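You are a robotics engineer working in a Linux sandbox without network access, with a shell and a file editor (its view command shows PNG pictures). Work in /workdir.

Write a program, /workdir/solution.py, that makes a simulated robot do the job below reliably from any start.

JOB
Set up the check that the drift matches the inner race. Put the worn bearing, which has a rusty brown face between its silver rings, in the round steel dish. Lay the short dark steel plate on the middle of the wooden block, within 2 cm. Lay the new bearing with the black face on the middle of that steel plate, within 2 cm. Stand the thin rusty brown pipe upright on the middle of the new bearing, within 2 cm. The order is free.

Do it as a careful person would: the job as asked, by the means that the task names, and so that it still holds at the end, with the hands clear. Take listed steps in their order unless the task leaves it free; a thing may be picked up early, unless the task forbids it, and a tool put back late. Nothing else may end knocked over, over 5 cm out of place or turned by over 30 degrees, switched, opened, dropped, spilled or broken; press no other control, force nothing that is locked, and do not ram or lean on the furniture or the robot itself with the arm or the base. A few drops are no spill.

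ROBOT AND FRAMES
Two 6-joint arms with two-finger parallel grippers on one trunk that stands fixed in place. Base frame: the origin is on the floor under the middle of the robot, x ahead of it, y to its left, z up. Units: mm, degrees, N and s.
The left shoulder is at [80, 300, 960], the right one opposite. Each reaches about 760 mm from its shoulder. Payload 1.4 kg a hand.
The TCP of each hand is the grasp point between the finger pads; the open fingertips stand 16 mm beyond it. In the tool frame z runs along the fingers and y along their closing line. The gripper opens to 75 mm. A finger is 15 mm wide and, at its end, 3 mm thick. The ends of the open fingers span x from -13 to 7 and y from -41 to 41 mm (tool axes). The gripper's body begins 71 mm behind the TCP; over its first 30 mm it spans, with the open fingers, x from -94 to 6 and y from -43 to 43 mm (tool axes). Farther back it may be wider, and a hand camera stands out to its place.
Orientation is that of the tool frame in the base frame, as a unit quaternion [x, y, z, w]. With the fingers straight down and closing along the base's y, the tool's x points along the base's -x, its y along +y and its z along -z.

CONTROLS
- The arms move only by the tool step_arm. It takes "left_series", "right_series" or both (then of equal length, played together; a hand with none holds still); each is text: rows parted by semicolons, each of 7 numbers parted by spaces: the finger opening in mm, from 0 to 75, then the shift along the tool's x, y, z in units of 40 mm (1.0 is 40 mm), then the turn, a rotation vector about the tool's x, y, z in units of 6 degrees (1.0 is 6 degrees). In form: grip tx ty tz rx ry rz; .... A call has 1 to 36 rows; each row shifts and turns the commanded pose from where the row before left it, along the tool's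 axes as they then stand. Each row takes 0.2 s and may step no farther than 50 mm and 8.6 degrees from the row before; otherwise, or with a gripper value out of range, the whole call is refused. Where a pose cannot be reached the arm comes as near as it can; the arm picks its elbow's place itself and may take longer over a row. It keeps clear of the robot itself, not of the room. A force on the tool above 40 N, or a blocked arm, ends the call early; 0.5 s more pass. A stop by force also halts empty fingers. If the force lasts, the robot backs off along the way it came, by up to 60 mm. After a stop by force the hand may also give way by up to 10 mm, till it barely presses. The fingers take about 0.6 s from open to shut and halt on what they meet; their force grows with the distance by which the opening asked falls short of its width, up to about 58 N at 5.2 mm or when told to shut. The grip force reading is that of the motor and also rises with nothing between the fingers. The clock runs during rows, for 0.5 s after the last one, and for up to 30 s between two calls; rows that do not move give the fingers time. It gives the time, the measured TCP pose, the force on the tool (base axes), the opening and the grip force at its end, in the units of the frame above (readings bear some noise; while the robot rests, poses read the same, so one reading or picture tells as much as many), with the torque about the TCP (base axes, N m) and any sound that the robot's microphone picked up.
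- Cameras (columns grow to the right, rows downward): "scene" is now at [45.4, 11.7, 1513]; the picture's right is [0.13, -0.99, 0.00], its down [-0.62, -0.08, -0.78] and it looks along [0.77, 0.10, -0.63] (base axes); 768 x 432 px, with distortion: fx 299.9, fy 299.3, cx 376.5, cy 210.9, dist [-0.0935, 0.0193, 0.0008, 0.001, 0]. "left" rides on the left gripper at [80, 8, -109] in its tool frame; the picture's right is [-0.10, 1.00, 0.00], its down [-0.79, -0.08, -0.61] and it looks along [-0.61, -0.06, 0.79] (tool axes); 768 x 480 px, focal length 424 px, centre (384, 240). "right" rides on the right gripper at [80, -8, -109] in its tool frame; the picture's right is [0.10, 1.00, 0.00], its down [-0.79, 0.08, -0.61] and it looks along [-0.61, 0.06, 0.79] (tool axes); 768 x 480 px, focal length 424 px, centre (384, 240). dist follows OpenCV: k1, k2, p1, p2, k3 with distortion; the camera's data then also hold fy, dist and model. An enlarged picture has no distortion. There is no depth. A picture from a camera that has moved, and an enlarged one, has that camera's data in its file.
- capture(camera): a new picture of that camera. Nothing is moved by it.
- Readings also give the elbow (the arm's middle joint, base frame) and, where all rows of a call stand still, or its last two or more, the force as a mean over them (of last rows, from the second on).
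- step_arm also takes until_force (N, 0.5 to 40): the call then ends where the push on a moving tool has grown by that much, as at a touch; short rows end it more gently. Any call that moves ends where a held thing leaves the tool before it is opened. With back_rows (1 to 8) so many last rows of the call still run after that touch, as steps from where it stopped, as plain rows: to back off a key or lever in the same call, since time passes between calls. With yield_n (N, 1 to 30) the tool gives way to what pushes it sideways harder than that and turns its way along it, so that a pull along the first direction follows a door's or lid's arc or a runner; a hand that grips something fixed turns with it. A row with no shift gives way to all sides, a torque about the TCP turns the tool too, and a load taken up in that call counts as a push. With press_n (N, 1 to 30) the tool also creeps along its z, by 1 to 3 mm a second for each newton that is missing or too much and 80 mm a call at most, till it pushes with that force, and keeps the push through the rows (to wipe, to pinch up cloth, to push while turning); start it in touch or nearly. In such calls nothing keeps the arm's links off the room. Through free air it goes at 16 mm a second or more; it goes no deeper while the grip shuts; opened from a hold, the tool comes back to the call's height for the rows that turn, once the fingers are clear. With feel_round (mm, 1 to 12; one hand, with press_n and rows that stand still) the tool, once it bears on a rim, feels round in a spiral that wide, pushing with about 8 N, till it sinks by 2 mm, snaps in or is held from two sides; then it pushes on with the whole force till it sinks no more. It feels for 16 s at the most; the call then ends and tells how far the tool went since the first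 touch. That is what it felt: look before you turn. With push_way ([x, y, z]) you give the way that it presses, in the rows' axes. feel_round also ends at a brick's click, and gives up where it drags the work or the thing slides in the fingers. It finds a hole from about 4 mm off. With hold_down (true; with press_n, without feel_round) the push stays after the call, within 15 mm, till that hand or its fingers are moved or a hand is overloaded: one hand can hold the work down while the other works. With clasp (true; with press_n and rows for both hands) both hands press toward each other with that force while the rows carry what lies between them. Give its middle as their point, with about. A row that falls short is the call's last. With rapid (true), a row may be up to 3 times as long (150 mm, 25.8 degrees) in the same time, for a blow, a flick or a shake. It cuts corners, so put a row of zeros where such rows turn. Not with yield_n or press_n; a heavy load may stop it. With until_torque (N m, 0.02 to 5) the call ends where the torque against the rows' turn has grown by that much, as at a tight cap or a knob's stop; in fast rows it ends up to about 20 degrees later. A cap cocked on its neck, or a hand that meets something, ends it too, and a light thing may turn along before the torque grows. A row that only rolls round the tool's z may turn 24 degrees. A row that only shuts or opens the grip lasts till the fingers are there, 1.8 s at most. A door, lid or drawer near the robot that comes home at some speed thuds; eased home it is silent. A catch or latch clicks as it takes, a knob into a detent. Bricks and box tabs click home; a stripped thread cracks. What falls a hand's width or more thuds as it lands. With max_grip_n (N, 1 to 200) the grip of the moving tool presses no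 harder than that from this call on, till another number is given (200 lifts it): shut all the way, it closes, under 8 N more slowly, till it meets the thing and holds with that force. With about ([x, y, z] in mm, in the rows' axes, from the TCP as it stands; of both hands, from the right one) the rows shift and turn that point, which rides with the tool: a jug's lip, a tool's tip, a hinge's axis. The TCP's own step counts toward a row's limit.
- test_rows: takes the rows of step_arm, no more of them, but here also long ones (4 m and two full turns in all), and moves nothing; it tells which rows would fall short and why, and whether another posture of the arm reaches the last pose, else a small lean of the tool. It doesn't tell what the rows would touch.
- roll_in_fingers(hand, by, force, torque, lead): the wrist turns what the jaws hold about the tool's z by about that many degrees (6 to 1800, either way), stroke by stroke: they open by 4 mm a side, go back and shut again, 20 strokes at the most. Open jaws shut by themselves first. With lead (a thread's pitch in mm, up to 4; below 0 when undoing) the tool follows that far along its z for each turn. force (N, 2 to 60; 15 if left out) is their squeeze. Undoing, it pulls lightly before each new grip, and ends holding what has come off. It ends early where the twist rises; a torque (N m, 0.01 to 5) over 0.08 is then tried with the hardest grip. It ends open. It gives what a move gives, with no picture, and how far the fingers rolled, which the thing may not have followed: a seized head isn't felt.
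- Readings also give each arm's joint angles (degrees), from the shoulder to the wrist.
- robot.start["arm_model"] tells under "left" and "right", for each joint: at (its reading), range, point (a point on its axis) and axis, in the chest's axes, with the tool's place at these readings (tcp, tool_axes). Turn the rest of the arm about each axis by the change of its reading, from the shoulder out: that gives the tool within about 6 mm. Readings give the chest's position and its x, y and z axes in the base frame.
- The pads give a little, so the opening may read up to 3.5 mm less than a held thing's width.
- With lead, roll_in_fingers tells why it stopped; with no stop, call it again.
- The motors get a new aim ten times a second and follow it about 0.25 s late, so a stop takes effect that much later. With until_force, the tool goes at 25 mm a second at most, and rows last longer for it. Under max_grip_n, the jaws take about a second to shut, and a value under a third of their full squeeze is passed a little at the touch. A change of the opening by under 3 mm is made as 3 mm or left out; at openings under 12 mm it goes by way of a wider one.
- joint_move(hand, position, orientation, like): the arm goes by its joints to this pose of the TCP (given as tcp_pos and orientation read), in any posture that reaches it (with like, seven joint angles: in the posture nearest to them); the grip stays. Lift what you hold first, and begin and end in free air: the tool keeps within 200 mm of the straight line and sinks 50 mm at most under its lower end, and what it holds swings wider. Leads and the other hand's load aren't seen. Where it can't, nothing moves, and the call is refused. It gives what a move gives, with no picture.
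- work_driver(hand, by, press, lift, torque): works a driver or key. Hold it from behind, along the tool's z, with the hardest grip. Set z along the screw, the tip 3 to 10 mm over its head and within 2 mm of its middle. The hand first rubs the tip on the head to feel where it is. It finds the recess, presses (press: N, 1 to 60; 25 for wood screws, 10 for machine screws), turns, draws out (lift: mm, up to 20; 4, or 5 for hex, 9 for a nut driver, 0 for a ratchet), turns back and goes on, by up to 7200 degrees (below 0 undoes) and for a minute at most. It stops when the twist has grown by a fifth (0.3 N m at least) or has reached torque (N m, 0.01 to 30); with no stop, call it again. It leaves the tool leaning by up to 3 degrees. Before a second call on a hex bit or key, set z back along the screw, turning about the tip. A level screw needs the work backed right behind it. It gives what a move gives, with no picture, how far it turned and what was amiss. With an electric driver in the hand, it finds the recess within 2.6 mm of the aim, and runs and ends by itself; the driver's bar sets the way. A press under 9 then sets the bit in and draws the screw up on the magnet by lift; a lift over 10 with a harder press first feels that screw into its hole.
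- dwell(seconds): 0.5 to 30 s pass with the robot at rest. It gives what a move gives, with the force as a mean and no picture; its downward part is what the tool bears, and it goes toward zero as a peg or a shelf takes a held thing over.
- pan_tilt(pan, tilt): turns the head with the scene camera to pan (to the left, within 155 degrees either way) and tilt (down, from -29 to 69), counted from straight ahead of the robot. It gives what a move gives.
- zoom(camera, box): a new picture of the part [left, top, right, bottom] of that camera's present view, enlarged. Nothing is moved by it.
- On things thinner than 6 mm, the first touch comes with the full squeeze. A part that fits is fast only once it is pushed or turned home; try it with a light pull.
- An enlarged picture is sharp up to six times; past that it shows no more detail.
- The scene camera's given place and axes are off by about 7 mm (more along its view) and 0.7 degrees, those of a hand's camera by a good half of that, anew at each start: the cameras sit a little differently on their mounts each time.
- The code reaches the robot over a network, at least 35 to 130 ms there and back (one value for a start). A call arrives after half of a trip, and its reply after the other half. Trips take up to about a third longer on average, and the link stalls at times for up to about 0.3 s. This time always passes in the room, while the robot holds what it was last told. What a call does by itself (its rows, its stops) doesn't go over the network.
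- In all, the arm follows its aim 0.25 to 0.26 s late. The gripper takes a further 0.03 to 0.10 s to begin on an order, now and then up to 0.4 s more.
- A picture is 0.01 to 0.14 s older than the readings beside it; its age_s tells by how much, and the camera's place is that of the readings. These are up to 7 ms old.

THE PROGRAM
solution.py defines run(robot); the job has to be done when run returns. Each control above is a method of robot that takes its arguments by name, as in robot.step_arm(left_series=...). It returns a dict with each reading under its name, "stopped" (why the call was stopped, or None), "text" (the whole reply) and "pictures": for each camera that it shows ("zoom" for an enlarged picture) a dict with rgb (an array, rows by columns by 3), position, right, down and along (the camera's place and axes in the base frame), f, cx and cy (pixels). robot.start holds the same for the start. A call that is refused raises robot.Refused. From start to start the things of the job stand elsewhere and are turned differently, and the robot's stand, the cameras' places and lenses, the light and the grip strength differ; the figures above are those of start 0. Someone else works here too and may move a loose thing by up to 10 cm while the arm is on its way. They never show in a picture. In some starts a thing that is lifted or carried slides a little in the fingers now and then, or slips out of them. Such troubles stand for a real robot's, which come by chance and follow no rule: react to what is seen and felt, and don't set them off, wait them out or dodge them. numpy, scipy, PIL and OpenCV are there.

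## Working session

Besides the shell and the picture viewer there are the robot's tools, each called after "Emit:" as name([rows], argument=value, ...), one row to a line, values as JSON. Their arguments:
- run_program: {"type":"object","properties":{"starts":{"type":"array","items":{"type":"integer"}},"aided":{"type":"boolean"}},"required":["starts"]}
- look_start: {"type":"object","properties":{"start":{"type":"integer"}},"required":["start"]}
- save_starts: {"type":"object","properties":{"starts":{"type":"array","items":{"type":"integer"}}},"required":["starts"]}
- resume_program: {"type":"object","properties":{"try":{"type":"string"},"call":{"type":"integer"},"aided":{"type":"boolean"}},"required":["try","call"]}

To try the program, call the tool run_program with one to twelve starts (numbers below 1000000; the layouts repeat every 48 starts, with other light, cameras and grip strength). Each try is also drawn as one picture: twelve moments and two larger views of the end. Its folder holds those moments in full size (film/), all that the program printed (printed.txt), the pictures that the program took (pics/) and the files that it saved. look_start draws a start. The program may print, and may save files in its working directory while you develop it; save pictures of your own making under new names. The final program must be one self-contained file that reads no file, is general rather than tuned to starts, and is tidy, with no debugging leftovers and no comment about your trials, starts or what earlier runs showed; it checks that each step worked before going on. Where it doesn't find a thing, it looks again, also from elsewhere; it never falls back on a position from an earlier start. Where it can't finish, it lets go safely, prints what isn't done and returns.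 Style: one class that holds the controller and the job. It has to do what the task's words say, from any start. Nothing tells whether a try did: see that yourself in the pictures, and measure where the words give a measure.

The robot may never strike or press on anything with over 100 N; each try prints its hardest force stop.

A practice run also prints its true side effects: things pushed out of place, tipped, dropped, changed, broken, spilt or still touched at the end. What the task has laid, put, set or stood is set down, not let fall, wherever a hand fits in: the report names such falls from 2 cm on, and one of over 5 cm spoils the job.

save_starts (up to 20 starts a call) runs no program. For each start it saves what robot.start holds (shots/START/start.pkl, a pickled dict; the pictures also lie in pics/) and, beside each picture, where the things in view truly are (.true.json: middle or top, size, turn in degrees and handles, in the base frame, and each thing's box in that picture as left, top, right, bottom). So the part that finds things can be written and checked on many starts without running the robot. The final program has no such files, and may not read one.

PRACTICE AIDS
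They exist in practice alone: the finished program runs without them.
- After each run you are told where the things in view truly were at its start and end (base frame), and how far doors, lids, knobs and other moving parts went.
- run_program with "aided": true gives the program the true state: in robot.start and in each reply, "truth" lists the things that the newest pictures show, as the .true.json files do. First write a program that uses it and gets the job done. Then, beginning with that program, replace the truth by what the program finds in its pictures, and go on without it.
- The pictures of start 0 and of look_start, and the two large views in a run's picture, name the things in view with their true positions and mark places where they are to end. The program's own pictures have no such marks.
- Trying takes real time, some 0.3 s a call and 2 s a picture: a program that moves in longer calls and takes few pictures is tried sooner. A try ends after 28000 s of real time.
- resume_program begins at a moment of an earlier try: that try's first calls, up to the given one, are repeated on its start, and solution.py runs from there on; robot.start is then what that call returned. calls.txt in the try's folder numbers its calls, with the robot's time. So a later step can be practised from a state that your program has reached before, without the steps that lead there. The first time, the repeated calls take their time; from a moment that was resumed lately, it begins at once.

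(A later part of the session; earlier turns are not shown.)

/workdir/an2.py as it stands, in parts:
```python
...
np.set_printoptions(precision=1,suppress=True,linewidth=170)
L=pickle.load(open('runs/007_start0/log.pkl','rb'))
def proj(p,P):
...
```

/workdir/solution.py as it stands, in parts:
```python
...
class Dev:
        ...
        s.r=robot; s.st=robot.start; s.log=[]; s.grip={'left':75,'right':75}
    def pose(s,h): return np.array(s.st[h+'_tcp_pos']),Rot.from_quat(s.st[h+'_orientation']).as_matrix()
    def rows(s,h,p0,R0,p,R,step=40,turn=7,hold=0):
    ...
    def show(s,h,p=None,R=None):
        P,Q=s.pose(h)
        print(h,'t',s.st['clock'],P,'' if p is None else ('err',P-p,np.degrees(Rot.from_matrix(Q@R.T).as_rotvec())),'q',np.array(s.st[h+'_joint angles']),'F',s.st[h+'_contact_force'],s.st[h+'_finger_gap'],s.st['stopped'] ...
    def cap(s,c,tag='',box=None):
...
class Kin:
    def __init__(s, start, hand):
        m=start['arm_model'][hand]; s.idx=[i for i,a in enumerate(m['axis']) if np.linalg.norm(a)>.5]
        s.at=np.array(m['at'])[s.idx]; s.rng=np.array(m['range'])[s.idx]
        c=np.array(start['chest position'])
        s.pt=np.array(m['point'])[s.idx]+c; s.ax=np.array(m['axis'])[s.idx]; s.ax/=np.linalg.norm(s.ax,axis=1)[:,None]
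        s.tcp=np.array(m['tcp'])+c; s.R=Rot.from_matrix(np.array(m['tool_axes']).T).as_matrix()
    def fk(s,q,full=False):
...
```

```bash
cd /workdir && mkdir -p src && cat > src/a_head.py <<'E'
"""Drift check: worn bearing into the dish; plate, new bearing and pipe stacked on the block.

Poses are 4x4 matrices in the base frame (mm, degrees). The scene camera maps the bench; a
hand camera then tells where its hand truly is in that map before anything is touched.
"""
from itertools import product
from types import SimpleNamespace

import cv2
import numpy as np
from scipy.spatial.transform import Rotation

HANDS = ("left", "right")
BENCH = 860.0  # height of the bench top
# Half sizes along each thing's own axes. The pipe's z points to its flared, struck head.
HALF = {"block": (50, 45, 19), "plate": (42.5, 19, 6), "new": (20, 20, 6), "worn": (20, 20, 6),
        "dish": (74, 74, 21), "pipe": (12, 12, 67.5)}
BOXES = ("block", "plate")

PARK = np.array([-35.0, -5, 105, 45, 90, 0])  # joints; swung out of the scene camera's view
FRICTION = np.array([0.25, 0.6, 0.6, 0.7, 0.45, 0.35])  # how far each joint trails its aim
SHOULDER = np.array([0.0, 1, 0, 0, 0, 0])  # a turn of the shoulder alone lowers the hand
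STRAIGHT_ELBOW = 20.0  # near this reading the arm is stretched
PINCH = np.array([1.0, 0, 12])  # where the fingertips hold a flat thing (tool axes)


class DriftCheck:
    """The controller of both arms, and the job."""

    def __init__(self, robot):
        self.robot = robot
        self.now = robot.start
        self.arms = {hand: self.read_arm(hand) for hand in HANDS}
        self.things = {}
        self.edge = 0.0
        self.scene = None
        self.random = np.random.default_rng(0)

    # ---------------------------------------------------------------- geometry

    @staticmethod
    def pose(axes=np.eye(3), place=(0, 0, 0)):
        """Poses from axes (..., 3, 3) and places (..., 3)."""
        axes, place = np.asarray(axes, float), np.asarray(place, float)
        out = np.zeros(np.broadcast_shapes(axes.shape[:-2], place.shape[:-1]) + (4, 4))
        out[..., :3, :3], out[..., :3, 3], out[..., 3, 3] = axes, place, 1
        return out

    @staticmethod
    def turn(order, *angles):
        """Rotation matrices for turns about the moving axes named in order."""
        angles = np.stack(np.broadcast_arrays(*angles), -1)
        return Rotation.from_euler(order, angles, degrees=True).as_matrix()

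    @classmethod
    def tool_axes(cls, heading, lean, roll=0):
        """Fingers down, leant toward heading with the camera behind, then rolled."""
        return cls.turn("ZYZ", heading, 180 - np.asarray(lean), roll)

    @staticmethod
    def apply(pose, points):
        """Points (n, 3) carried by poses (..., 4, 4)."""
        return points @ np.swapaxes(pose[..., :3, :3], -1, -2) + pose[..., None, :3, 3]

    @staticmethod
    def grid(*values):
        """Every combination of the values, as one flat array for each."""
        return [a.ravel() for a in np.meshgrid(*[np.asarray(v, float) for v in values])]

    @staticmethod
    def heading(vector):
        return np.degrees(np.arctan2(vector[..., 1], vector[..., 0]))

    def distance(self, name, points):
        """How far points lie outside a mapped thing (below 0 inside)."""
        local = (points - self.things[name][:3, 3]) @ self.things[name][:3, :3]
        radius = np.hypot(local[..., 0], local[..., 1])
        if name in BOXES:
            over = np.abs(local) - HALF[name]
        elif name == "dish":
            over = np.stack([np.abs(radius - 66) - 9, np.abs(local[..., 2]) - HALF[name][2]], -1)
        else:
            over = np.stack([radius, np.abs(local[..., 2])], -1) - HALF[name][1:]
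        return np.linalg.norm(np.maximum(over, 0), axis=-1) + np.minimum(over.max(-1), 0)

    @staticmethod
    def hull(name):
        """Points on the outside of a thing, in its own axes."""
        a, b, c = HALF[name]
        if name in BOXES:
            return np.array(list(product(np.linspace(-a, a, 5), (-b, 0, b), (-c, c))))
        return np.array([(a * np.cos(t), b * np.sin(t), z) for t in np.arange(8) * np.pi / 4
                         for z in np.linspace(-c, c, 2 + int(c // 12))])

    @staticmethod
    def hand_points(opening):
        """Points on the outside of the fingers, and of the rest of the hand (tool axes)."""
        fingers = [(x, side * (opening / 2 + y), z)
                   for z, thick, width in ((16, 3, 6), (6, 4.5, 16), (-6, 6.5, 28), (-18, 9, 40),
                                           (-37, 15, 58), (-55, 25, 80), (-72, 32, 100))
                   for x in np.linspace(6, 6 - width, 2 + width // 16)
                   for y in (0, thick) for side in (-1, 1)]
        body = product((6, -27, -60, -94), (-50, -17, 17, 50), (-71, -100))
        wrist = product((-10, -44, -78), (-30, 30), (-130, -165, -200))
        rod = product((0, 20, 40, 60), (-10, 10), (-113, -125))
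        camera = [(x, y, z) for x, z in ((104, -120), (89, -101), (70, -116), (85, -135))
                  for y in (-20, 0, 20)]
        return np.array(fingers), np.array([*body, *wrist, *rod, *camera], float)

    # ---------------------------------------------------------------- kinematics

    def read_arm(self, hand):
        model = self.now["arm_model"][hand]
        real = np.linalg.norm(model["axis"], axis=1) > 0.5
        chest = self.pose(np.transpose(self.now["chest axes"]), self.now["chest position"])
        axes = np.array(model["axis"])[real] @ chest[:3, :3].T
        tool = Rotation.from_matrix(np.transpose(model["tool_axes"])).as_matrix()
        return SimpleNamespace(
            hand=hand, real=real, at=np.array(model["at"])[real],
            range=np.array(model["range"])[real], axes=axes / np.linalg.norm(axes, axis=1)[:, None],
            points=self.apply(chest, np.array(model["point"])[real]),
            tool=chest @ self.pose(tool, model["tcp"]),
            opening=75.0, trail=np.zeros(6), twist=np.eye(3), shift=np.zeros(3),
            camera=None, held=None, hold=None)

    def forward(self, arm, joints, with_axes=False):
        """The tool's pose, as the motors would read it, at joints (..., 6)."""
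        chain, points, axes = self.pose(), [], []
        for i, (axis, point) in enumerate(zip(arm.axes, arm.points)):
            angle = np.radians(joints[..., i] - arm.at[i])
            spin = Rotation.from_rotvec(np.multiply.outer(angle, axis)).as_matrix()
            chain = chain @ self.pose(spin, point - spin @ point)
            points.append(chain[..., :3, :3] @ point + chain[..., :3, 3])
            axes.append(chain[..., :3, :3] @ axis)
        tool = chain @ arm.tool
        return (tool, np.stack(points, -2), np.stack(axes, -2)) if with_axes else tool

    def true_pose(self, arm, joints):
        """The tool's pose in the map, with the error that the hand camera last measured."""
        tool = self.forward(arm, joints)
        return self.pose(tool[..., :3, :3] @ arm.twist, tool[..., :3, 3] + arm.shift)

    def azimuth(self, arm, place):
        return self.heading(place - arm.points[0])

    def inverse(self, arm, poses):
        """Joints for poses (n, 4, 4) in the map, and the degrees to spare (below 0: no reach)."""
        axes, place = poses[:, :3, :3] @ arm.twist.T, poses[:, :3, 3] - arm.shift
        joints = np.tile([0.0, 35, 75, 30, 90, 0], (len(poses), 1))
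        joints[:, 0] = self.azimuth(arm, place) * arm.axes[0, 2]
        for _ in range(22):
            tool, points, lines = self.forward(arm, joints, with_axes=True)
            swing = Rotation.from_matrix(axes @ tool[:, :3, :3].transpose(0, 2, 1)).as_rotvec()
            miss = np.hstack([place - tool[:, :3, 3], 200 * swing])
            slope = np.concatenate([np.cross(lines, tool[:, None, :3, 3] - points), 200 * lines], 2)
            normal = slope @ slope.transpose(0, 2, 1) + 100 * np.eye(6)
            step = np.degrees(np.linalg.solve(normal, slope @ miss[..., None])[..., 0])
            joints += step / np.maximum(1, np.abs(step).max(1, keepdims=True) / 25)
        spare = np.minimum(joints - arm.range[:, 0], arm.range[:, 1] - joints).min(1)
        spare = np.minimum(spare, joints[:, 2] - STRAIGHT_ELBOW)
        return joints, np.where(np.linalg.norm(miss, axis=1) < 0.5, spare, -1)

    def joints(self, arm):
        """The joints now, refined by the tool's pose, which is read more finely."""
        axes = Rotation.from_quat(self.now[arm.hand + "_orientation"]).as_matrix()
        place = np.array(self.now[arm.hand + "_tcp_pos"])
        exact, spare = self.inverse(arm, self.pose(axes @ arm.twist, place + arm.shift)[None])
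        read = np.array(self.now[arm.hand + "_joint angles"])[arm.real]
        return exact[0] if spare[0] > 0 and np.abs(exact[0] - read).max() < 1 else read

    # ---------------------------------------------------------------- moving

    def play(self, arm, rows, **options):
        """Run rows of shifts and turns; raise where the call is stopped."""
        for first in range(0, len(rows), 36):
            text = ";".join(" ".join(f"{v:.4f}" for v in (arm.opening, *row))
                            for row in rows[first:first + 36])
            self.now = self.robot.step_arm(**{arm.hand + "_series": text}, **options)
            if self.now["stopped"]:
                arm.trail = np.zeros(6)
                raise RuntimeError(f"the {arm.hand} arm was stopped: {self.now['stopped']}")

    def follow(self, arm, path, pace):
        """Go along a path of joints at pace (mm a row), leading each joint by its friction."""
        tools = self.forward(arm, path)
        steps = np.linalg.inv(tools[:-1]) @ tools[1:]
        effort = np.maximum(np.linalg.norm(steps[:, :3, 3], axis=1) / pace,
                            np.degrees(Rotation.from_matrix(steps[:, :3, :3]).magnitude()) / 5)
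        effort = np.r_[0, np.cumsum(effort + 1e-9)]
        time = np.linspace(0, 1, 2 + int(1.3 * effort[-1]))
        share = 0.6 * time + 0.2 * (1 - np.cos(np.pi * time))
        path = np.transpose([np.interp(share * effort[-1], effort, joint) for joint in path.T])
        aims = [path[0] + FRICTION * arm.trail]
        for before, after in zip(path, path[1:]):
            arm.trail = np.clip(arm.trail + (after - before) / 0.15, -1, 1)
            aims.append(after + FRICTION * arm.trail)
        tools = self.forward(arm, np.array(aims))
        steps = np.linalg.inv(tools[:-1]) @ tools[1:]
        turns = Rotation.from_matrix(steps[:, :3, :3]).as_rotvec(degrees=True)
        rows = np.hstack([steps[:, :3, 3] / 40, turns / 6])
        parts = np.ceil(np.maximum(np.linalg.norm(rows[:, :3], axis=1) / 1.2,
                                   np.linalg.norm(rows[:, 3:], axis=1) / 1.4) + 1e-9).astype(int)
        self.play(arm, np.repeat(rows / parts[:, None], parts, 0))

    def move(self, arm, goal, pace=10):
        self.follow(arm, np.linspace(self.joints(arm), goal, 12), pace)

    def settle(self, arm, goal, within=1.0, tries=5):
        """Correct the soft arm until its readings show the goal."""
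        for _ in range(tries):
            miss = np.linalg.inv(self.forward(arm, self.joints(arm))) @ self.forward(arm, goal)
            angle = np.degrees(Rotation.from_matrix(miss[:3, :3]).magnitude())
            if np.linalg.norm(miss[:3, 3]) < within and angle < 0.6 * within:
                return
            self.move(arm, goal)

    def travel(self, arm, goal, pace=30, leave_out=()):
        """Go to joints through free air, arching as high as the things on the way need."""
        time = np.linspace(0, 1, 41)[:, None]
        start = self.joints(arm)
        share = np.clip((time - 0.1) / 0.8, 0, 1)
        arch = np.minimum(1, np.minimum(time, 1 - time) / 0.1)
        line = start + (goal - start) * share
        arched = [line - lift * arch * SHOULDER for lift in (0, 1.5, 3, 5, 8, 12, 17, 24)]
        from_ends = np.linalg.norm(self.forward(arm, line)[:, None, :3, 3]
                                   - self.forward(arm, line[[0, -1]])[:, :3, 3], axis=2).min(1)
        for path in arched:
            room = self.room(arm, self.true_pose(arm, path), leave_out=leave_out, bench=True)
            wanted = np.minimum(22, min(room[0], room[-1]) - 1 + 0.3 * from_ends)
            if (room >= wanted).all():
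                break
        self.follow(arm, path, pace)

    def grip(self, arm, opening):
        """Set the fingers and return the gap that they come to."""
        arm.opening = float(opening)
        self.play(arm, np.zeros((2, 6)))
        return self.now[arm.hand + "_finger_gap"]

    # ---------------------------------------------------------------- planning

    def room(self, arm, poses, opening=None, leave_out=(), bench=False):
        """The least distance from the hand, and what it holds, to the mapped things.

        The fingers and their load may touch the things in leave_out, and the bench unless it is
        asked for; the rest of the hand may touch nothing."""
        fingers, rest = self.hand_points(arm.opening if opening is None else opening)
        if arm.held:
            fingers = np.vstack([fingers, self.apply(arm.hold, self.hull(arm.held))])
        fingers, rest = self.apply(poses, fingers), self.apply(poses, rest)
        gaps = [rest[..., 2] - BENCH] + ([fingers[..., 2] - BENCH] if bench else [])
        for name in self.things.keys() - {arm.held}:
            gaps.append(self.distance(name, rest))
            if name not in leave_out:
                gaps.append(self.distance(name, fingers))
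        return np.concatenate(gaps, -1).min(-1)

    def rate(self, arm, poses, opening, leave_out=(), tightest=2.0):
        """Joints for poses that are come down to from above, and a cost (inf: not possible)."""
        joints, spare = self.inverse(arm, poses)
        cost = np.full(len(poses), np.inf)
        ok = spare > 4
        if ok.any():
            room = np.min([self.room(arm, self.true_pose(arm, joints[ok] - lift * SHOULDER),
                                     opening, leave_out) for lift in (0, 2)], 0)
            cost[ok] = np.where(room < tightest, np.inf,
                                np.maximum(0, 20 - room) ** 2 / 20
                                + np.maximum(0, 20 - spare[ok]) ** 2 / 40
                                + np.abs(joints[ok, 4] - 90) / 30 + np.abs(joints[ok, 5]) / 60)
        return joints, cost

    def pinch_poses(self, axes, place, floor, opening):
        """Tool poses with the pinch over place and the lower fingertip just clear of the floor."""
        poses = self.pose(axes, place - axes @ PINCH)
        tips = np.array(list(product((0, 6), (-opening / 2 - 3, opening / 2 + 3), (16,))))
        poses[:, 2, 3] += floor + 1.5 - self.apply(poses, tips)[..., 2].min(1)
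        return poses

    def view_joints(self, arm, joints, back, up):
        """Joints that draw the hand back from a pose and raise it, for its camera to look."""
        tool = self.true_pose(arm, joints)
        behind = tool[:3, 0] * 0.6 - tool[:3, 2] * 0.8
        behind[2] = 0
        tool[:3, 3] += back * behind / np.linalg.norm(behind)
        for height in (up, up / 2, 0):
            raised, spare = self.inverse(arm, self.pose(place=(0, 0, height)) @ tool[None])
            if spare[0] > 3:
                joints = raised[0]
                break
        reach = np.linalg.norm((tool[:3, 3] - arm.points[1])[:2])
        return joints - np.degrees((up - height) / reach) * SHOULDER

    def park(self, arm):
        self.travel(arm, PARK)
E
cat > src/collect.py <<'E'

import pickle
np.set_printoptions(precision=1,suppress=True,linewidth=170)
NAMES={'worn bearing':'worn','new bearing':'new','short press plate':'plate','hardwood block':'block','steel drift pipe':'pipe','steel parts dish':'dish'}
def truth_things(t):
    out={}
    for a in t:
        if a['name'] in NAMES and 'centre' in a:
            n=NAMES[a['name']]
            out[n]=DriftCheck.pose(DriftCheck.turn('ZX',a['yaw'],a['tilt']),a['centre'])
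    return out
def run(robot):
    J=DriftCheck(robot); log=[]
    J.things=truth_things(robot.start['truth'])
    def cap(c,tag,box=None):
        r=robot.capture(camera=c) if box is None else robot.zoom(camera=c,box=box)
        p=list(r['pictures'].values())[0]
        log.append(dict(tag=tag,cam=c,pic=p,st={k:v for k,v in J.now.items() if k not in('pictures','text','truth')}))
        return p
    for a in J.arms.values():
        J.move(a,J.joints(a)-8*SHOULDER,20); J.park(a); cap(a.hand,'park')
    J.now=robot.pan_tilt(pan=0,tilt=48); sc=cap('scene','scene')
    def px(P):
        d=np.array(P,float)-sc['position']; c=np.stack([d@sc['right'],d@sc['down'],d@sc['along']],-1)
        return cv2.projectPoints(c.reshape(-1,3),np.zeros(3),np.zeros(3),np.array([[sc['f'],0,sc['cx']],[0,sc['fy'],sc['cy']],[0,0,1]]),sc['dist'])[0].reshape(-1,2)
    for y in (-190,250):
        uv=px([[x,y+dy,860] for x in (340,820) for dy in (-280,280)])
        cap('scene','over',[int(v) for v in (*uv.min(0),*uv.max(0))])
    T=J.things
    for n,P in (('bearings',(T['new'][:3,3]+T['worn'][:3,3]+T['block'][:3,3])/3),('plate',T['plate'][:3,3]),('pipe',T['pipe'][:3,3])):
        u,v=px(P)[0]; cap('scene','z_'+n,[int(u-64),int(v-36),int(u+64),int(v+36)])
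    for n in ('pipe','plate','block','new','worn','dish'):
        best=None
        for a in J.arms.values():
            c=T[n][:3,3]; az=J.azimuth(a,c)
            if n=='plate': hd,ln=J.grid([-90,90,-80,80],range(26,50,2))
            elif n=='pipe': hd,ln=J.grid([5],range(10,50,2))
            else: hd,ln=J.grid(az+np.arange(-30,31,10),range(16,50,2))
            P=J.pinch_poses(J.tool_axes(hd,ln),c,898 if n=='block' else 860,55)
            q,cost=J.rate(a,P,55,(n,),-5); cost+=ln/10; i=np.argmin(cost)
            if np.isfinite(cost[i]) and (best is None or cost[i]<best[0]): best=(cost[i],a,q[i],hd[i],ln[i])
        if best is None: print(n,'no plan'); continue
        _,a,q,hd,ln=best; print(n,a.hand,round(best[0],1),hd,ln,q)
        for o in J.arms.values():
            if o is not a and np.abs(J.joints(o)-PARK).max()>5: J.park(o)
        J.grip(a,55)
        v=J.view_joints(a,q,55,60); J.travel(a,v); print('  e',J.forward(a,J.joints(a))[:3,3]-J.forward(a,v)[:3,3]); cap(a.hand,'far_'+n)
        if n!='dish':
            v=J.view_joints(a,q,15,42); J.move(a,v)
            for i in range(2):
                print('  e',J.forward(a,J.joints(a))[:3,3]-J.forward(a,v)[:3,3],J.joints(a)-v); J.move(a,v)
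            cap(a.hand,'near_'+n)
        J.move(a,J.joints(a)-3*SHOULDER)
    pickle.dump((log,T,{k:v for k,v in robot.start.items() if k!='pictures'}),open('log.pkl','wb'))
E
cat src/a_head.py src/collect.py > solution.py && python3 -c "
import pickle,time
from solution import *
class R: start=pickle.load(open('shots/0/start.pkl','rb'))
J=DriftCheck(R); a=J.arms['right']; print(J.forward(a,PARK),J.joints(a)); print(J.tool_axes(0,0),J.tool_axes(0,45))
t=time.time(); J.joints(a); print(time.time()-t)"
```

```text
[[  -0.7    0.6    0.5  347. ]
 [   0.5    0.8   -0.3 -501.4]
 [  -0.6    0.    -0.8 1017.4]
 [   0.     0.     0.     1. ]] [-0.2 26.7 93.3 59.7 90.  -0.2]
[[-1.  0.  0.]
 [ 0.  1.  0.]
 [-0.  0. -1.]] [[-0.7  0.   0.7]
 [ 0.   1.   0. ]
 [-0.7  0.  -0.7]]
0.004590749740600586
```

Emit:
run_program(starts=[2,6,18,26,30,39], aided=true)

```text
start 2: the program ran to its end; ended at 69 s after 58 calls; force stops 0; side effects: none; picture: runs/009_start2/film.png
truly, at the start (base frame, mm): worn bearing middle [604.0, 85.0, 866.0], turned -65.0 degrees; dish top [571.0, 286.0, 874.0], turned 98.0 degrees; short press plate middle [507.0, -116.0, 866.0], turned -90.0 degrees; hardwood block top [589.0, -50.0, 898.0], turned -90.0 degrees; new bearing middle [530.0, 67.0, 866.0], turned 95.0 degrees; steel drift pipe middle [524.0, -226.0, 872.0], turned -85.0 degrees; steel parts dish middle [571.0, 286.0, 881.0], turned 98.0 degrees; new bearing inner race middle [530.0, 67.0, 866.0], turned to 0.0 degrees (shut 0.0, open 360.0); worn bearing inner race middle [604.0, 85.0, 866.0], turned to 0.0 degrees (shut 0.0, open 360.0); hardwood block middle [589.0, -50.0, 879.0], turned -90.0 degrees; long nut driver middle [748.0, 437.0, 871.0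], turned -90.0 degrees
truly, at the end (base frame, mm): worn bearing middle [604.0, 85.0, 866.0], turned -65.0 degrees; dish top [571.0, 286.0, 874.0], turned 98.0 degrees; short press plate middle [507.0, -116.0, 866.0], turned -90.0 degrees; hardwood block top [589.0, -50.0, 898.0], turned -90.0 degrees; new bearing middle [530.0, 67.0, 866.0], turned 95.0 degrees; steel drift pipe middle [524.0, -226.0, 872.0], turned -85.0 degrees; steel parts dish middle [571.0, 286.0, 881.0], turned 98.0 degrees; new bearing inner race middle [530.0, 67.0, 866.0], turned to 0.0 degrees (shut 0.0, open 360.0); worn bearing inner race middle [604.0, 85.0, 866.0], turned to 0.0 degrees (shut 0.0, open 360.0); long nut driver middle [748.0, 437.0, 871.0], turned -90.0 degrees; hardwood block middle [589.0, -50.0, 879.0], turned -90.0 degrees; housing screw middle [715.0, -690.0, 864.0], turned -10.0 degrees
truly, parts that move: new bearing inner race turns from 0 (shut) to 360 (open) degrees: 0 at the start, 0 to 0 on the way, 0 at the end; worn bearing inner race turns from 0 (shut) to 360 (open) degrees: 0 at the start, 0 to 0 on the way, 0 at the end
pipe right 1.1 5.0 10.0 [ 8.9 48.8 57.6 63.7 90.7  3.9]
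  e [-3.3 -0.8 -0.7]
  e [-0.4  0.7  1.2] [ 0.1  0.4 -1.   0.9 -0.2 -0.4]
  e [ 3.5 -0.1 -2.3] [ 0.   0.2  0.2 -1.   0.3  0.3]
plate right 7.0 80.0 42.0 [ 13.   36.5  83.8  40.3  52.  -60.3]
  e [ 3.4  0.5 -0.8]
  e [-2.4 -0.3 -1.5] [ 0.1 -0.   0.2  0.5  0.2 -0.4]
  e [1.6 0.4 0.6] [ 0.   0.1 -0.3 -0.1  0.1  0.1]
block right 3.3 25.290756523470197 32.0 [25.3 56.6 38.5 52.9 90.   0. ]
  e [ 0.1 -0.9  7.3]
  e [0.  0.4 1.2] [ 0.2  0.5 -1.3  0.8  0.5  0.1]
  e [ 3.3  1.5 -2.2] [-0.2  0.3  0.2 -1.1 -0.5  0. ]
new left 1.7 -26.36481955444049 16.0 [26.4 59.6 37.8 66.6 90.  -0. ]
  e [-7.  -7.1  2.8]
  e [-0.5  4.   1. ] [-0.2 -0.3  0.3  0.3  0.6  0.4]
  e [ 6.4 -4.6  0.1] [-0.   0.5 -0.7 -1.3 -0.5 -0.4]
worn left 3.0 -21.56135239569942 30.0 [21.6 58.8 42.3 48.9 90.  -0. ]
  e [ 4.4 -2.9 -0.6]
  e [-2.   1.3  3.3] [-0.  -0.3 -0.4  1.   0.1  0.1]
  e [ 1.5 -0.8 -1.5] [ 0.   0.   0.4 -0.7 -0.  -0. ]
dish left 1.6 -1.5690479039017986 16.0 [ 1.6 53.7 48.8 61.5 90.  -0. ]
  e [-4.2  1.3 -1.5]

start 6: the program ran to its end; ended at 70 s after 58 calls; force stops 0; side effects: none; picture: runs/009_start6/film.png
truly, at the start (base frame, mm): worn bearing middle [699.0, 203.0, 866.0], turned 59.0 degrees; short press plate middle [544.0, -1.0, 866.0], turned -90.0 degrees; hardwood block top [670.0, 75.0, 898.0], turned -90.0 degrees; new bearing middle [622.0, 215.0, 866.0], turned 4.0 degrees; steel drift pipe middle [574.0, -176.0, 872.0], turned -85.0 degrees; new bearing inner race middle [622.0, 215.0, 866.0], turned to 0.0 degrees (shut 0.0, open 360.0); steel parts dish middle [639.0, 399.0, 881.0], turned -77.0 degrees; worn bearing inner race middle [699.0, 203.0, 866.0], turned to 0.0 degrees (shut 0.0, open 360.0); hardwood block middle [670.0, 75.0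, 879.0], turned -90.0 degrees
truly, at the end (base frame, mm): worn bearing middle [699.0, 203.0, 866.0], turned 59.0 degrees; dish top [639.0, 399.0, 874.0], turned -77.0 degrees; short press plate middle [544.0, -1.0, 866.0], turned -90.0 degrees; hardwood block top [670.0, 75.0, 898.0], turned -90.0 degrees; new bearing middle [622.0, 215.0, 866.0], turned 4.0 degrees; steel drift pipe middle [574.0, -176.0, 872.0], turned -85.0 degrees; steel parts dish middle [639.0, 399.0, 881.0], turned -77.0 degrees; new bearing inner race middle [622.0, 215.0, 866.0], turned to 0.0 degrees (shut 0.0, open 360.0); worn bearing inner race middle [699.0, 203.0, 866.0], turned to 0.0 degrees (shut 0.0, open 360.0); long nut driver middle [798.0, 487.0, 871.0], turned -90.0 degrees; hardwood block middle [670.0, 75.0, 879.0], turned -90.0 degrees; rubber mallet middle [900.0, 770.0, 889.0], turned -86.0 degrees
truly, parts that move: new bearing inner race turns from 0 (shut) to 360 (open) degrees: 0 at the start, 0 to 0 on the way, 0 at the end; worn bearing inner race turns from 0 (shut) to 360 (open) degrees: 0 at the start, 0 to 0 on the way, 0 at the end; repair kit box lid turns from 0 (shut) to 150 (open) degrees: -0 at the start, -0 to -0 on the way, -0 at the end; shaft seal box lid turns from 0 (shut) to 150 (open) degrees: -0 at the start, -0 to -0 on the way, -0 at the end
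pipe right 2.0 5.0 18.0 [13.8 57.4 42.1 62.7 92.7  8.3]
  e [-3.7  3.3  2.7]
  e [ 0.6 -4.2 -0.5] [-0.4 -0.4  0.8 -0.5  0.  -0.2]
  e [0.3 0.6 1. ] [ 0.1 -0.1  0.  -0.1  0.   0.1]
plate right 5.2 80.0 34.0 [ 26.6  60.8  38.3  58.9  63.3 -48.1]
  e [ 2.6  0.7 -5.3]
  e [-0.9  1.   8.2] [ 0.1  0.1 -2.   1.5 -0.1  0.1]
  e [ 0.6  0.6 -4.2] [-0.   0.7 -0.5  0.  -0.2  0. ]
block left 4.6 -20.251837301602258 46.0 [20.3 60.1 38.7 35.2 90.  -0. ]
  e [-1.5 -2.7 -0. ]
  e [-2.4  1.2 -1.5] [ 0.   0.  -0.1  0.8  0.3  0.2]
  e [ 2.4 -2.4 -1.3] [ 0.  -0.3  1.4 -2.  -0.4  0.2]
new left 2.6 -8.609005125245762 26.0 [ 8.6 59.3 40.2 54.5 90.  -0. ]
  e [-0.4 -3.5 -1.4]
  e [0.6 1.7 4.7] [-0.2 -0.1 -0.9  0.6  0.1 -0.2]
  e [ 2.6 -0.7 -1. ] [ 0.1 -0.4  1.1 -1.5  0.3 -0.1]
worn left 4.4 -8.639017089685881 44.0 [ 8.6 61.3 44.  30.8 90.  -0. ]
  e [ 4.1  1.  -1.5]
  e [-3.4 -1.2  5. ] [ 0.1 -0.9  0.5  0.6 -0.2 -0.1]
  e [3.6 0.2 5.7] [-0.1 -0.2 -0.3 -0.7 -0.   0. ]
dish left 3.0 9.691600303352812 30.0 [-9.7 60.  40.  50.  90.  -0. ]
  e [ 1.6 -1.7  3.7]

start 18: the program ran to its end; ended at 84 s after 60 calls; force stops 0; side effects: none; picture: runs/009_start18/film.png
truly, at the start (base frame, mm): worn bearing middle [562.0, 54.0, 866.0], turned -110.0 degrees; dish top [497.0, 278.0, 874.0], turned -131.0 degrees; short press plate middle [442.0, -102.0, 866.0], turned -90.0 degrees; hardwood block top [520.0, -80.0, 898.0], turned -90.0 degrees; new bearing middle [459.0, 29.0, 866.0], turned 23.0 degrees; steel drift pipe middle [424.0, -226.0, 872.0], turned -85.0 degrees; steel parts dish middle [497.0, 278.0, 881.0], turned -131.0 degrees; hardwood block middle [520.0, -80.0, 879.0], turned -90.0 degrees; new bearing inner race middle [459.0, 29.0, 866.0], turned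 to 0.0 degrees (shut 0.0, open 360.0); worn bearing inner race middle [562.0, 54.0, 866.0], turned to 0.0 degrees (shut 0.0, open 360.0); pump seal plate middle [778.0, -295.0, 894.0], turned -105.0 degrees; long nut driver middle [648.0, 437.0, 871.0], turned -90.0 degrees; chrome cap nut middle [807.0, -208.0, 868.0], turned -80.0 degrees; earth lug middle [812.0, -223.0, 866.0], turned -75.0 degrees
truly, at the end (base frame, mm): worn bearing middle [562.0, 54.0, 866.0], turned -110.0 degrees; dish top [497.0, 278.0, 874.0], turned -131.0 degrees; short press plate middle [442.0, -102.0, 866.0], turned -90.0 degrees; hardwood block top [520.0, -80.0, 898.0], turned -90.0 degrees; new bearing middle [459.0, 29.0, 866.0], turned 23.0 degrees; steel drift pipe middle [424.0, -226.0, 872.0], turned -85.0 degrees; steel parts dish middle [497.0, 278.0, 881.0], turned -131.0 degrees; new bearing inner race middle [459.0, 29.0, 866.0], turned to 0.0 degrees (shut 0.0, open 360.0); worn bearing inner race middle [562.0, 54.0, 866.0], turned to 0.0 degrees (shut 0.0, open 360.0); long nut driver middle [648.0, 437.0, 871.0], turned -90.0 degrees; housing screw middle [615.0, -690.0, 864.0], turned -10.0 degrees; hardwood block middle [520.0, -80.0, 879.0], turned -90.0 degrees; housing screw middle [623.0, -725.0, 864.0], turned -1.0 degrees; housing screw middle [615.0, -760.0, 864.0], turned 8.0 degrees; worn shaft seal middle [864.0, 184.0, 912.0], turned -90.0 degrees; pump impeller middle [864.0, 184.0, 904.0], turned -90.0 degrees
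truly, parts that move: new bearing inner race turns from 0 (shut) to 360 (open) degrees: 0 at the start, 0 to 0 on the way, 0 at the end; worn bearing inner race turns from 0 (shut) to 360 (open) degrees: 0 at the start, 0 to 0 on the way, 0 at the end
pipe right 1.1 5.0 10.0 [11.3 25.  96.4 48.6 91.1  6.2]
  e [-4.1 -0.  -1.3]
  e [6.  0.2 1.1] [-0.3  0.1 -0.4 -0.9 -0.4 -0.5]
  e [-6.5 -1.2 -3.5] [0.1 0.2 0.6 0.8 0.3 0.4]
plate left 28.1 -80.0 46.0 [ 40.   40.4  81.6  19.6  62.5 -30.2]
  e [-6.3 -4.3 -3.8]
  e [0.8 1.3 1.7] [-0.3 -0.1 -0.   0.1 -0.5 -0.1]
  e [ 1.5 -1.3  2.1] [ 0.1 -0.1 -0.1 -0.4  0.3  0.1]
block right 1.8 25.574951604871625 18.0 [25.6 50.8 45.7 65.5 90.   0. ]
  e [0.4 0.8 0. ]
  e [ 0.9 -3.2 -0.2] [-0.1 -0.3  0.6 -0.3  0.5 -0.8]
  e [-0.3  1.4 -0.2] [ 0.   0.1 -0.1  0.  -0.4  0.3]
new left 1.6 -34.18111510294935 16.0 [34.2 44.5 65.2 54.2 90.  -0. ]
  e [0.1 2.1 1.5]
  e [-0.5 -1.9 -0.8] [ 0.2  0.3 -0.4  0.2  0.   0.2]
  e [ 0.4  0.5 -2. ] [-0.2  0.2  0.1 -0.2 -0.4 -0.5]
worn left 2.4 -26.102000225603973 24.0 [26.1 58.9 40.4 56.7 90.  -0. ]
  e [ 6.7 -2.9  7. ]
  e [-3.7  2.  -1.9] [ 0.1 -0.6  1.4 -0.   0.4  0.4]
  e [-0.3 -0.4 -0.1] [-0.1  0.9 -1.8  1.3 -0.5 -0.2]
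dish left 1.6 -2.8695999837154984 16.0 [ 2.9 33.5 83.6 46.9 90.  -0. ]
  e [ 0.5 -1.3  0.5]

start 26: the program ran to its end; ended at 70 s after 58 calls; force stops 0; side effects: none; picture: runs/009_start26/film.png
truly, at the start (base frame, mm): worn bearing middle [632.0, 8.0, 866.0], turned 1.0 degrees; dish top [585.0, 225.0, 874.0], turned 20.0 degrees; short press plate middle [541.0, -106.0, 866.0], turned -90.0 degrees; hardwood block top [620.0, -109.0, 898.0], turned -90.0 degrees; new bearing middle [562.0, -6.0, 866.0], turned 11.0 degrees; steel drift pipe middle [524.0, -226.0, 872.0], turned -85.0 degrees; steel parts dish middle [585.0, 225.0, 881.0], turned 20.0 degrees; hardwood block middle [620.0, -109.0, 879.0], turned -90.0 degrees; new bearing inner race middle [562.0, -6.0, 866.0], turned to 0.0 degrees (shut 0.0, open 360.0); worn bearing inner race middle [632.0, 8.0, 866.0], turned to 0.0 degrees (shut 0.0, open 360.0); long nut driver middle [748.0, 437.0, 871.0], turned -90.0 degrees
truly, at the end (base frame, mm): worn bearing middle [632.0, 8.0, 866.0], turned 1.0 degrees; dish top [585.0, 225.0, 874.0], turned 20.0 degrees; short press plate middle [541.0, -106.0, 866.0], turned -90.0 degrees; hardwood block top [620.0, -109.0, 898.0], turned -90.0 degrees; new bearing middle [562.0, -6.0, 866.0], turned 11.0 degrees; steel drift pipe middle [524.0, -226.0, 872.0], turned -85.0 degrees; steel parts dish middle [585.0, 225.0, 881.0], turned 20.0 degrees; new bearing inner race middle [562.0, -6.0, 866.0], turned to 0.0 degrees (shut 0.0, open 360.0); worn bearing inner race middle [632.0, 8.0, 866.0], turned to 0.0 degrees (shut 0.0, open 360.0); long nut driver middle [748.0, 437.0, 871.0], turned -90.0 degrees; hardwood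 block middle [620.0, -109.0, 879.0], turned -90.0 degrees; housing screw middle [715.0, -690.0, 864.0], turned -10.0 degrees; worn shaft seal middle [964.0, 184.0, 912.0], turned -90.0 degrees; pump impeller middle [964.0, 184.0, 904.0], turned -90.0 degrees
truly, parts that move: new bearing inner race turns from 0 (shut) to 360 (open) degrees: 0 at the start, 0 to 0 on the way, 0 at the end; worn bearing inner race turns from 0 (shut) to 360 (open) degrees: 0 at the start, 0 to 0 on the way, 0 at the end
pipe right 1.1 5.0 10.0 [ 8.9 48.8 57.5 63.7 90.7  3.9]
  e [-5.1  1.9  0.5]
  e [-0.1 -1.2 -1.1] [-0.2 -0.1  0.5 -0.4 -0.3 -0.2]
  e [ 0.1  0.4 -0.1] [ 0.1  0.4 -0.7  0.5  0.1  0. ]
plate right 27.0 80.0 46.0 [ 12.   43.7  73.2  41.9  48.2 -59.9]
  e [ 1.2 -0.4  6.7]
  e [-3.2  0.1 -0.1] [ 0.1 -0.6  1.1 -0.4 -0.   0.3]
  e [-0.4 -0.6  2.8] [-0.1  0.3 -1.2  1.5 -0.2 -0.5]
block right 3.4 18.814507148104965 34.0 [18.8 55.6 41.1 49.3 90.   0. ]
  e [ 2.5  1.2 10.3]
  e [-7.1 -2.3 -4.7] [ 0.1 -1.2  2.8 -0.2  0.2  0.1]
  e [ 1.9 -0.7 -1.2] [-0.2  1.3 -2.3  1.2 -0.2 -0.2]
new left 3.0 -31.35799498820817 30.0 [31.4 60.3 39.3 50.3 90.  -0. ]
  e [-1.3  1.9  2. ]
  e [-0.9 -0.4 -1.1] [-0.  -0.5  1.2 -0.8 -0.3  0.2]
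  e [ 0.9 -0.5 -1.4] [ 0.   1.  -1.7  1.   0.1  0.1]
worn left 4.2 -27.039613844685153 42.0 [27.  62.9 39.7 35.4 90.  -0. ]
  e [ 0.2  1.6 -0.3]
  e [-1.3  0.2  6.9] [ 0.1 -0.8 -0.   0.5  0.2 -0.1]
  e [ 4.3 -2.3  6.1] [ 0.   0.2 -1.  -0.5 -0.  -0.2]
dish left 1.8 -8.136210320607242 18.0 [ 8.1 58.1 40.8 63.1 90.  -0. ]
  e [ 2.7 -1.3  7.2]

start 30: the program ran to its end; ended at 81 s after 60 calls; force stops 0; side effects: none; picture: runs/009_start30/film.png
truly, at the start (base frame, mm): worn bearing middle [586.0, 78.0, 866.0], turned 113.0 degrees; dish top [533.0, 232.0, 874.0], turned 86.0 degrees; short press plate middle [464.0, -67.0, 866.0], turned -90.0 degrees; hardwood block top [561.0, -50.0, 898.0], turned -90.0 degrees; new bearing middle [495.0, 101.0, 866.0], turned -59.0 degrees; steel drift pipe middle [424.0, -226.0, 872.0], turned -85.0 degrees; steel parts dish middle [533.0, 232.0, 881.0], turned 86.0 degrees; new bearing inner race middle [495.0, 101.0, 866.0], turned to 0.0 degrees (shut 0.0, open 360.0); worn bearing inner race middle [586.0, 78.0, 866.0], turned to 0.0 degrees (shut 0.0, open 360.0); hardwood block middle [561.0, -50.0, 879.0], turned -90.0 degrees; long nut driver middle [648.0, 437.0, 871.0], turned -90.0 degrees; pump seal plate middle [778.0, -295.0, 894.0], turned -105.0 degrees; chrome cap nut middle [807.0, -208.0, 868.0], turned -80.0 degrees; earth lug middle [812.0, -223.0, 866.0], turned -75.0 degrees
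truly, at the end (base frame, mm): worn bearing middle [586.0, 78.0, 866.0], turned 113.0 degrees; dish top [533.0, 232.0, 874.0], turned 86.0 degrees; short press plate middle [464.0, -67.0, 866.0], turned -90.0 degrees; hardwood block top [561.0, -50.0, 898.0], turned -90.0 degrees; new bearing middle [495.0, 101.0, 866.0], turned -59.0 degrees; steel drift pipe middle [424.0, -226.0, 872.0], turned -85.0 degrees; steel parts dish middle [533.0, 232.0, 881.0], turned 86.0 degrees; new bearing inner race middle [495.0, 101.0, 866.0], turned to 0.0 degrees (shut 0.0, open 360.0); worn bearing inner race middle [586.0, 78.0, 866.0], turned to 0.0 degrees (shut 0.0, open 360.0); long nut driver middle [648.0, 437.0, 871.0], turned -90.0 degrees; hardwood block middle [561.0, -50.0, 879.0], turned -90.0 degrees; housing screw middle [615.0, -690.0, 864.0], turned -10.0 degrees; housing screw middle [623.0, -725.0, 864.0], turned -1.0 degrees; worn shaft seal middle [864.0, 184.0, 912.0], turned -90.0 degrees; pump impeller middle [864.0, 184.0, 904.0], turned -90.0 degrees; housing screw middle [615.0, -760.0, 864.0], turned 8.0 degrees
truly, parts that move: new bearing inner race turns from 0 (shut) to 360 (open) degrees: 0 at the start, 0 to 0 on the way, 0 at the end; worn bearing inner race turns from 0 (shut) to 360 (open) degrees: 0 at the start, 0 to 0 on the way, 0 at the end; repair kit box lid turns from 0 (shut) to 150 (open) degrees: -0 at the start, -0 to -0 on the way, -0 at the end; bearing box lid turns from 0 (shut) to 150 (open) degrees: -0 at the start, -0 to -0 on the way, -0 at the end
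pipe right 1.1 5.0 10.0 [11.2 25.  96.4 48.6 91.1  6.1]
  e [-2.  -1.4 -0.3]
  e [4.6 1.8 0.1] [-0.   0.3 -0.4 -0.8 -0.4 -0.3]
  e [-6.4 -2.9 -2.4] [-0.2  0.1  0.4  1.1  0.  -0. ]
plate left 4.6 -80.0 26.0 [ 39.7  56.   45.7  57.9  73.5 -37.3]
  e [-3.1  0.5 -0.2]
  e [ 0.7  0.  -0. ] [ 0.1  0.3 -0.7  0.4  0.3 -0.4]
  e [ 2.3 -1.4 -1.7] [-0.1  0.2  0.1 -0.8 -0.1  0.3]
block right 2.8 26.505563527047737 28.0 [26.5 53.  43.8 55.2 90.  -0. ]
  e [ 1.5 -3.1 -0.5]
  e [-0.3  1.7  0.9] [ 0.1 -0.4  0.6 -0.6 -0.3 -0.3]
  e [ 0.5 -2.2 -0.2] [-0.2  0.4 -0.9  0.8  0.1 -0.3]
new left 1.6 -24.588640784769375 16.0 [24.6 43.5 67.  53.5 90.  -0. ]
  e [-1.2 -1.2  1.8]
  e [ 0.9 -0.   1.9] [-0.3  0.1 -0.5  0.3 -0.7 -0.3]
  e [ 2.4 -0.4 -1.2] [ 0.1  0.2 -0.  -0.6  0.4  0.2]
worn left 2.7 -22.887676022026014 26.0 [22.9 60.5 37.8 55.7 90.  -0. ]
  e [ 8.2 -0.2  7.6]
  e [-3.3  0.4  0.2] [ 0.1 -1.2  2.2 -0.8  0.1  0. ]
  e [-0.2  0.7  0.9] [-0.1  0.2 -0.7  0.6 -0.1 -0. ]
dish left 1.6 -8.191131032847428 16.0 [ 8.2 43.4 67.3 53.4 90.  -0. ]
  e [-1.  -0.1  1.9]

start 39: the program ran to its end; ended at 62 s after 50 calls; force stops 0; side effects: none; picture: runs/009_start39/film.png
truly, at the start (base frame, mm): worn bearing middle [717.0, -58.0, 866.0], turned -23.0 degrees; dish top [655.0, 77.0, 874.0], turned -83.0 degrees; short press plate middle [546.0, -110.0, 866.0], turned -90.0 degrees; hardwood block top [670.0, -158.0, 898.0], turned -90.0 degrees; new bearing middle [615.0, -56.0, 866.0], turned -69.0 degrees; steel drift pipe middle [574.0, -276.0, 872.0], turned -85.0 degrees; hardwood block middle [670.0, -158.0, 879.0], turned -90.0 degrees; new bearing inner race middle [615.0, -56.0, 866.0], turned to 0.0 degrees (shut 0.0, open 360.0); steel parts dish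 middle [655.0, 77.0, 881.0], turned -83.0 degrees; worn bearing inner race middle [717.0, -58.0, 866.0], turned to 0.0 degrees (shut 0.0, open 360.0); long nut driver middle [798.0, 387.0, 871.0], turned -90.0 degrees
truly, at the end (base frame, mm): worn bearing middle [717.0, -58.0, 866.0], turned -23.0 degrees; dish top [655.0, 77.0, 874.0], turned -83.0 degrees; short press plate middle [546.0, -110.0, 866.0], turned -90.0 degrees; hardwood block top [670.0, -158.0, 898.0], turned -90.0 degrees; new bearing middle [615.0, -56.0, 866.0], turned -69.0 degrees; steel drift pipe middle [574.0, -276.0, 872.0], turned -85.0 degrees; steel parts dish middle [655.0, 77.0, 881.0], turned -83.0 degrees; new bearing inner race middle [615.0, -56.0, 866.0], turned to 0.0 degrees (shut 0.0, open 360.0); worn bearing inner race middle [717.0, -58.0, 866.0], turned to 0.0 degrees (shut 0.0, open 360.0); hardwood block middle [670.0, -158.0, 879.0], turned -90.0 degrees; long nut driver middle [798.0, 387.0, 871.0], turned -90.0 degrees; worn shaft seal middle [1014.0, 134.0, 912.0], turned -90.0 degrees; pump impeller middle [1014.0, 134.0, 904.0], turned -90.0 degrees
truly, parts that move: new bearing inner race turns from 0 (shut) to 360 (open) degrees: 0 at the start, 0 to 0 on the way, 0 at the end; worn bearing inner race turns from 0 (shut) to 360 (open) degrees: 0 at the start, 0 to 0 on the way, 0 at the end
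pipe right 1.5 5.0 14.0 [ 2.7 59.1 38.6 68.3 89.4 -2.3]
  e [-3.9  1.5 -1.6]
  e [ 0.8 -1.5  1.2] [ 0.   0.5 -1.2  0.7  0.6 -0. ]
  e [ 2.1  1.2 -5.1] [ 0.1 -0.   1.2 -1.5 -0.2  0.1]
plate right 4.4 80.0 26.0 [ 17.7  54.5  47.9  64.8  67.2 -59.7]
  e [-3.3 -0.4 -2.8]
  e [10.8  1.3  4.9] [-0.1  2.4 -5.4  1.4  0.1 -0.4]
  e [-3.8 -0.6 -5.9] [ 0.1 -1.2  3.5 -1.9  0.1  0.4]
block right 4.2 13.100179207407395 42.0 [13.1 56.2 43.8 38.  90.  -0. ]
  e [ 0.6 -0.6 -5.8]
  e [-1.   0.5  6.7] [-0.1  0.  -1.6  1.5 -0.5  0.2]
  e [ 0.8 -0.8 -6.3] [ 0.  -0.1  1.5 -1.4  0.5  0. ]
new right 4.1 13.724589301698416 34.0 [24.9 61.8 38.  46.7 96.2  9.3]
  e [ 2.9  1.5 -3. ]
  e [-1.7 -1.4  5.4] [-0.1 -0.5 -0.4  0.9 -0.3 -0.4]
  e [ 2.6 -0.9 -0.4] [-0.   0.   0.3 -0.7  0.5  0.1]
worn no plan
dish left 4.1 -20.539164351066475 40.0 [20.5 63.3 37.8 38.8 90.   0. ]
  e [-2.8 -9.2  7. ]
```

```bash
cd /workdir && cat > data.py <<'E'
import pickle,glob,numpy as np,cv2
def load(pat='runs/009_*'):
    out={}
    for d in sorted(glob.glob(pat)):
        try: out[d]=pickle.load(open(d+'/log.pkl','rb'))
        except FileNotFoundError: pass
    return out
def sheet(ims,cols,path='v/a.png',scale=1,labels=None):
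    ims=[cv2.resize(m,None,fx=scale,fy=scale,interpolation=cv2.INTER_AREA if scale<1 else cv2.INTER_CUBIC) if scale!=1 else m.copy() for m in ims]
    h=max(m.shape[0] for m in ims); w=max(m.shape[1] for m in ims)
    W=np.zeros((h*((len(ims)+cols-1)//cols),w*cols,3),np.uint8)
    for i,m in enumerate(ims):
        m=np.ascontiguousarray(m)
        if labels: cv2.putText(m,str(labels[i]),(3,12),0,.42,(255,255,0),1,cv2.LINE_AA)
        W[(i//cols)*h:(i//cols)*h+m.shape[0],(i%cols)*w:(i%cols)*w+m.shape[1]]=m
    cv2.imwrite(path,W[:,:,::-1])
E
python3 -c "
from data import *
D=load(); ims=[]
for d,(L,T,st) in D.items():
    for l in L:
        if l['tag']=='over': ims.append(l['pic']['rgb']); print(l['pic']['rgb'].shape,l['pic']['f'],end='; ')
sheet(ims,4,scale=.5)
ims=[];lb=[]
for d,(L,T,st) in list(D.items())[1:4]:
    for l in L:
        if l['tag'][:4] in('far_','near') : ims.append(l['pic']['rgb'][:300,100:668]); lb.append(d[9:]+l['tag'])
sheet(ims,6,'v/b.png',scale=.45,labels=lb)
"
```

```text
(435, 768, 3) 924.6; (435, 768, 3) 912.5; (435, 768, 3) 925.4; (435, 768, 3) 908.2; (435, 768, 3) 921.4; (435, 768, 3) 909.1; (435, 768, 3) 921.0; (435, 768, 3) 908.7; (435, 768, 3) 918.6; (435, 768, 3) 906.1; (435, 768, 3) 921.8; (435, 768, 3) 910.3; 
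```

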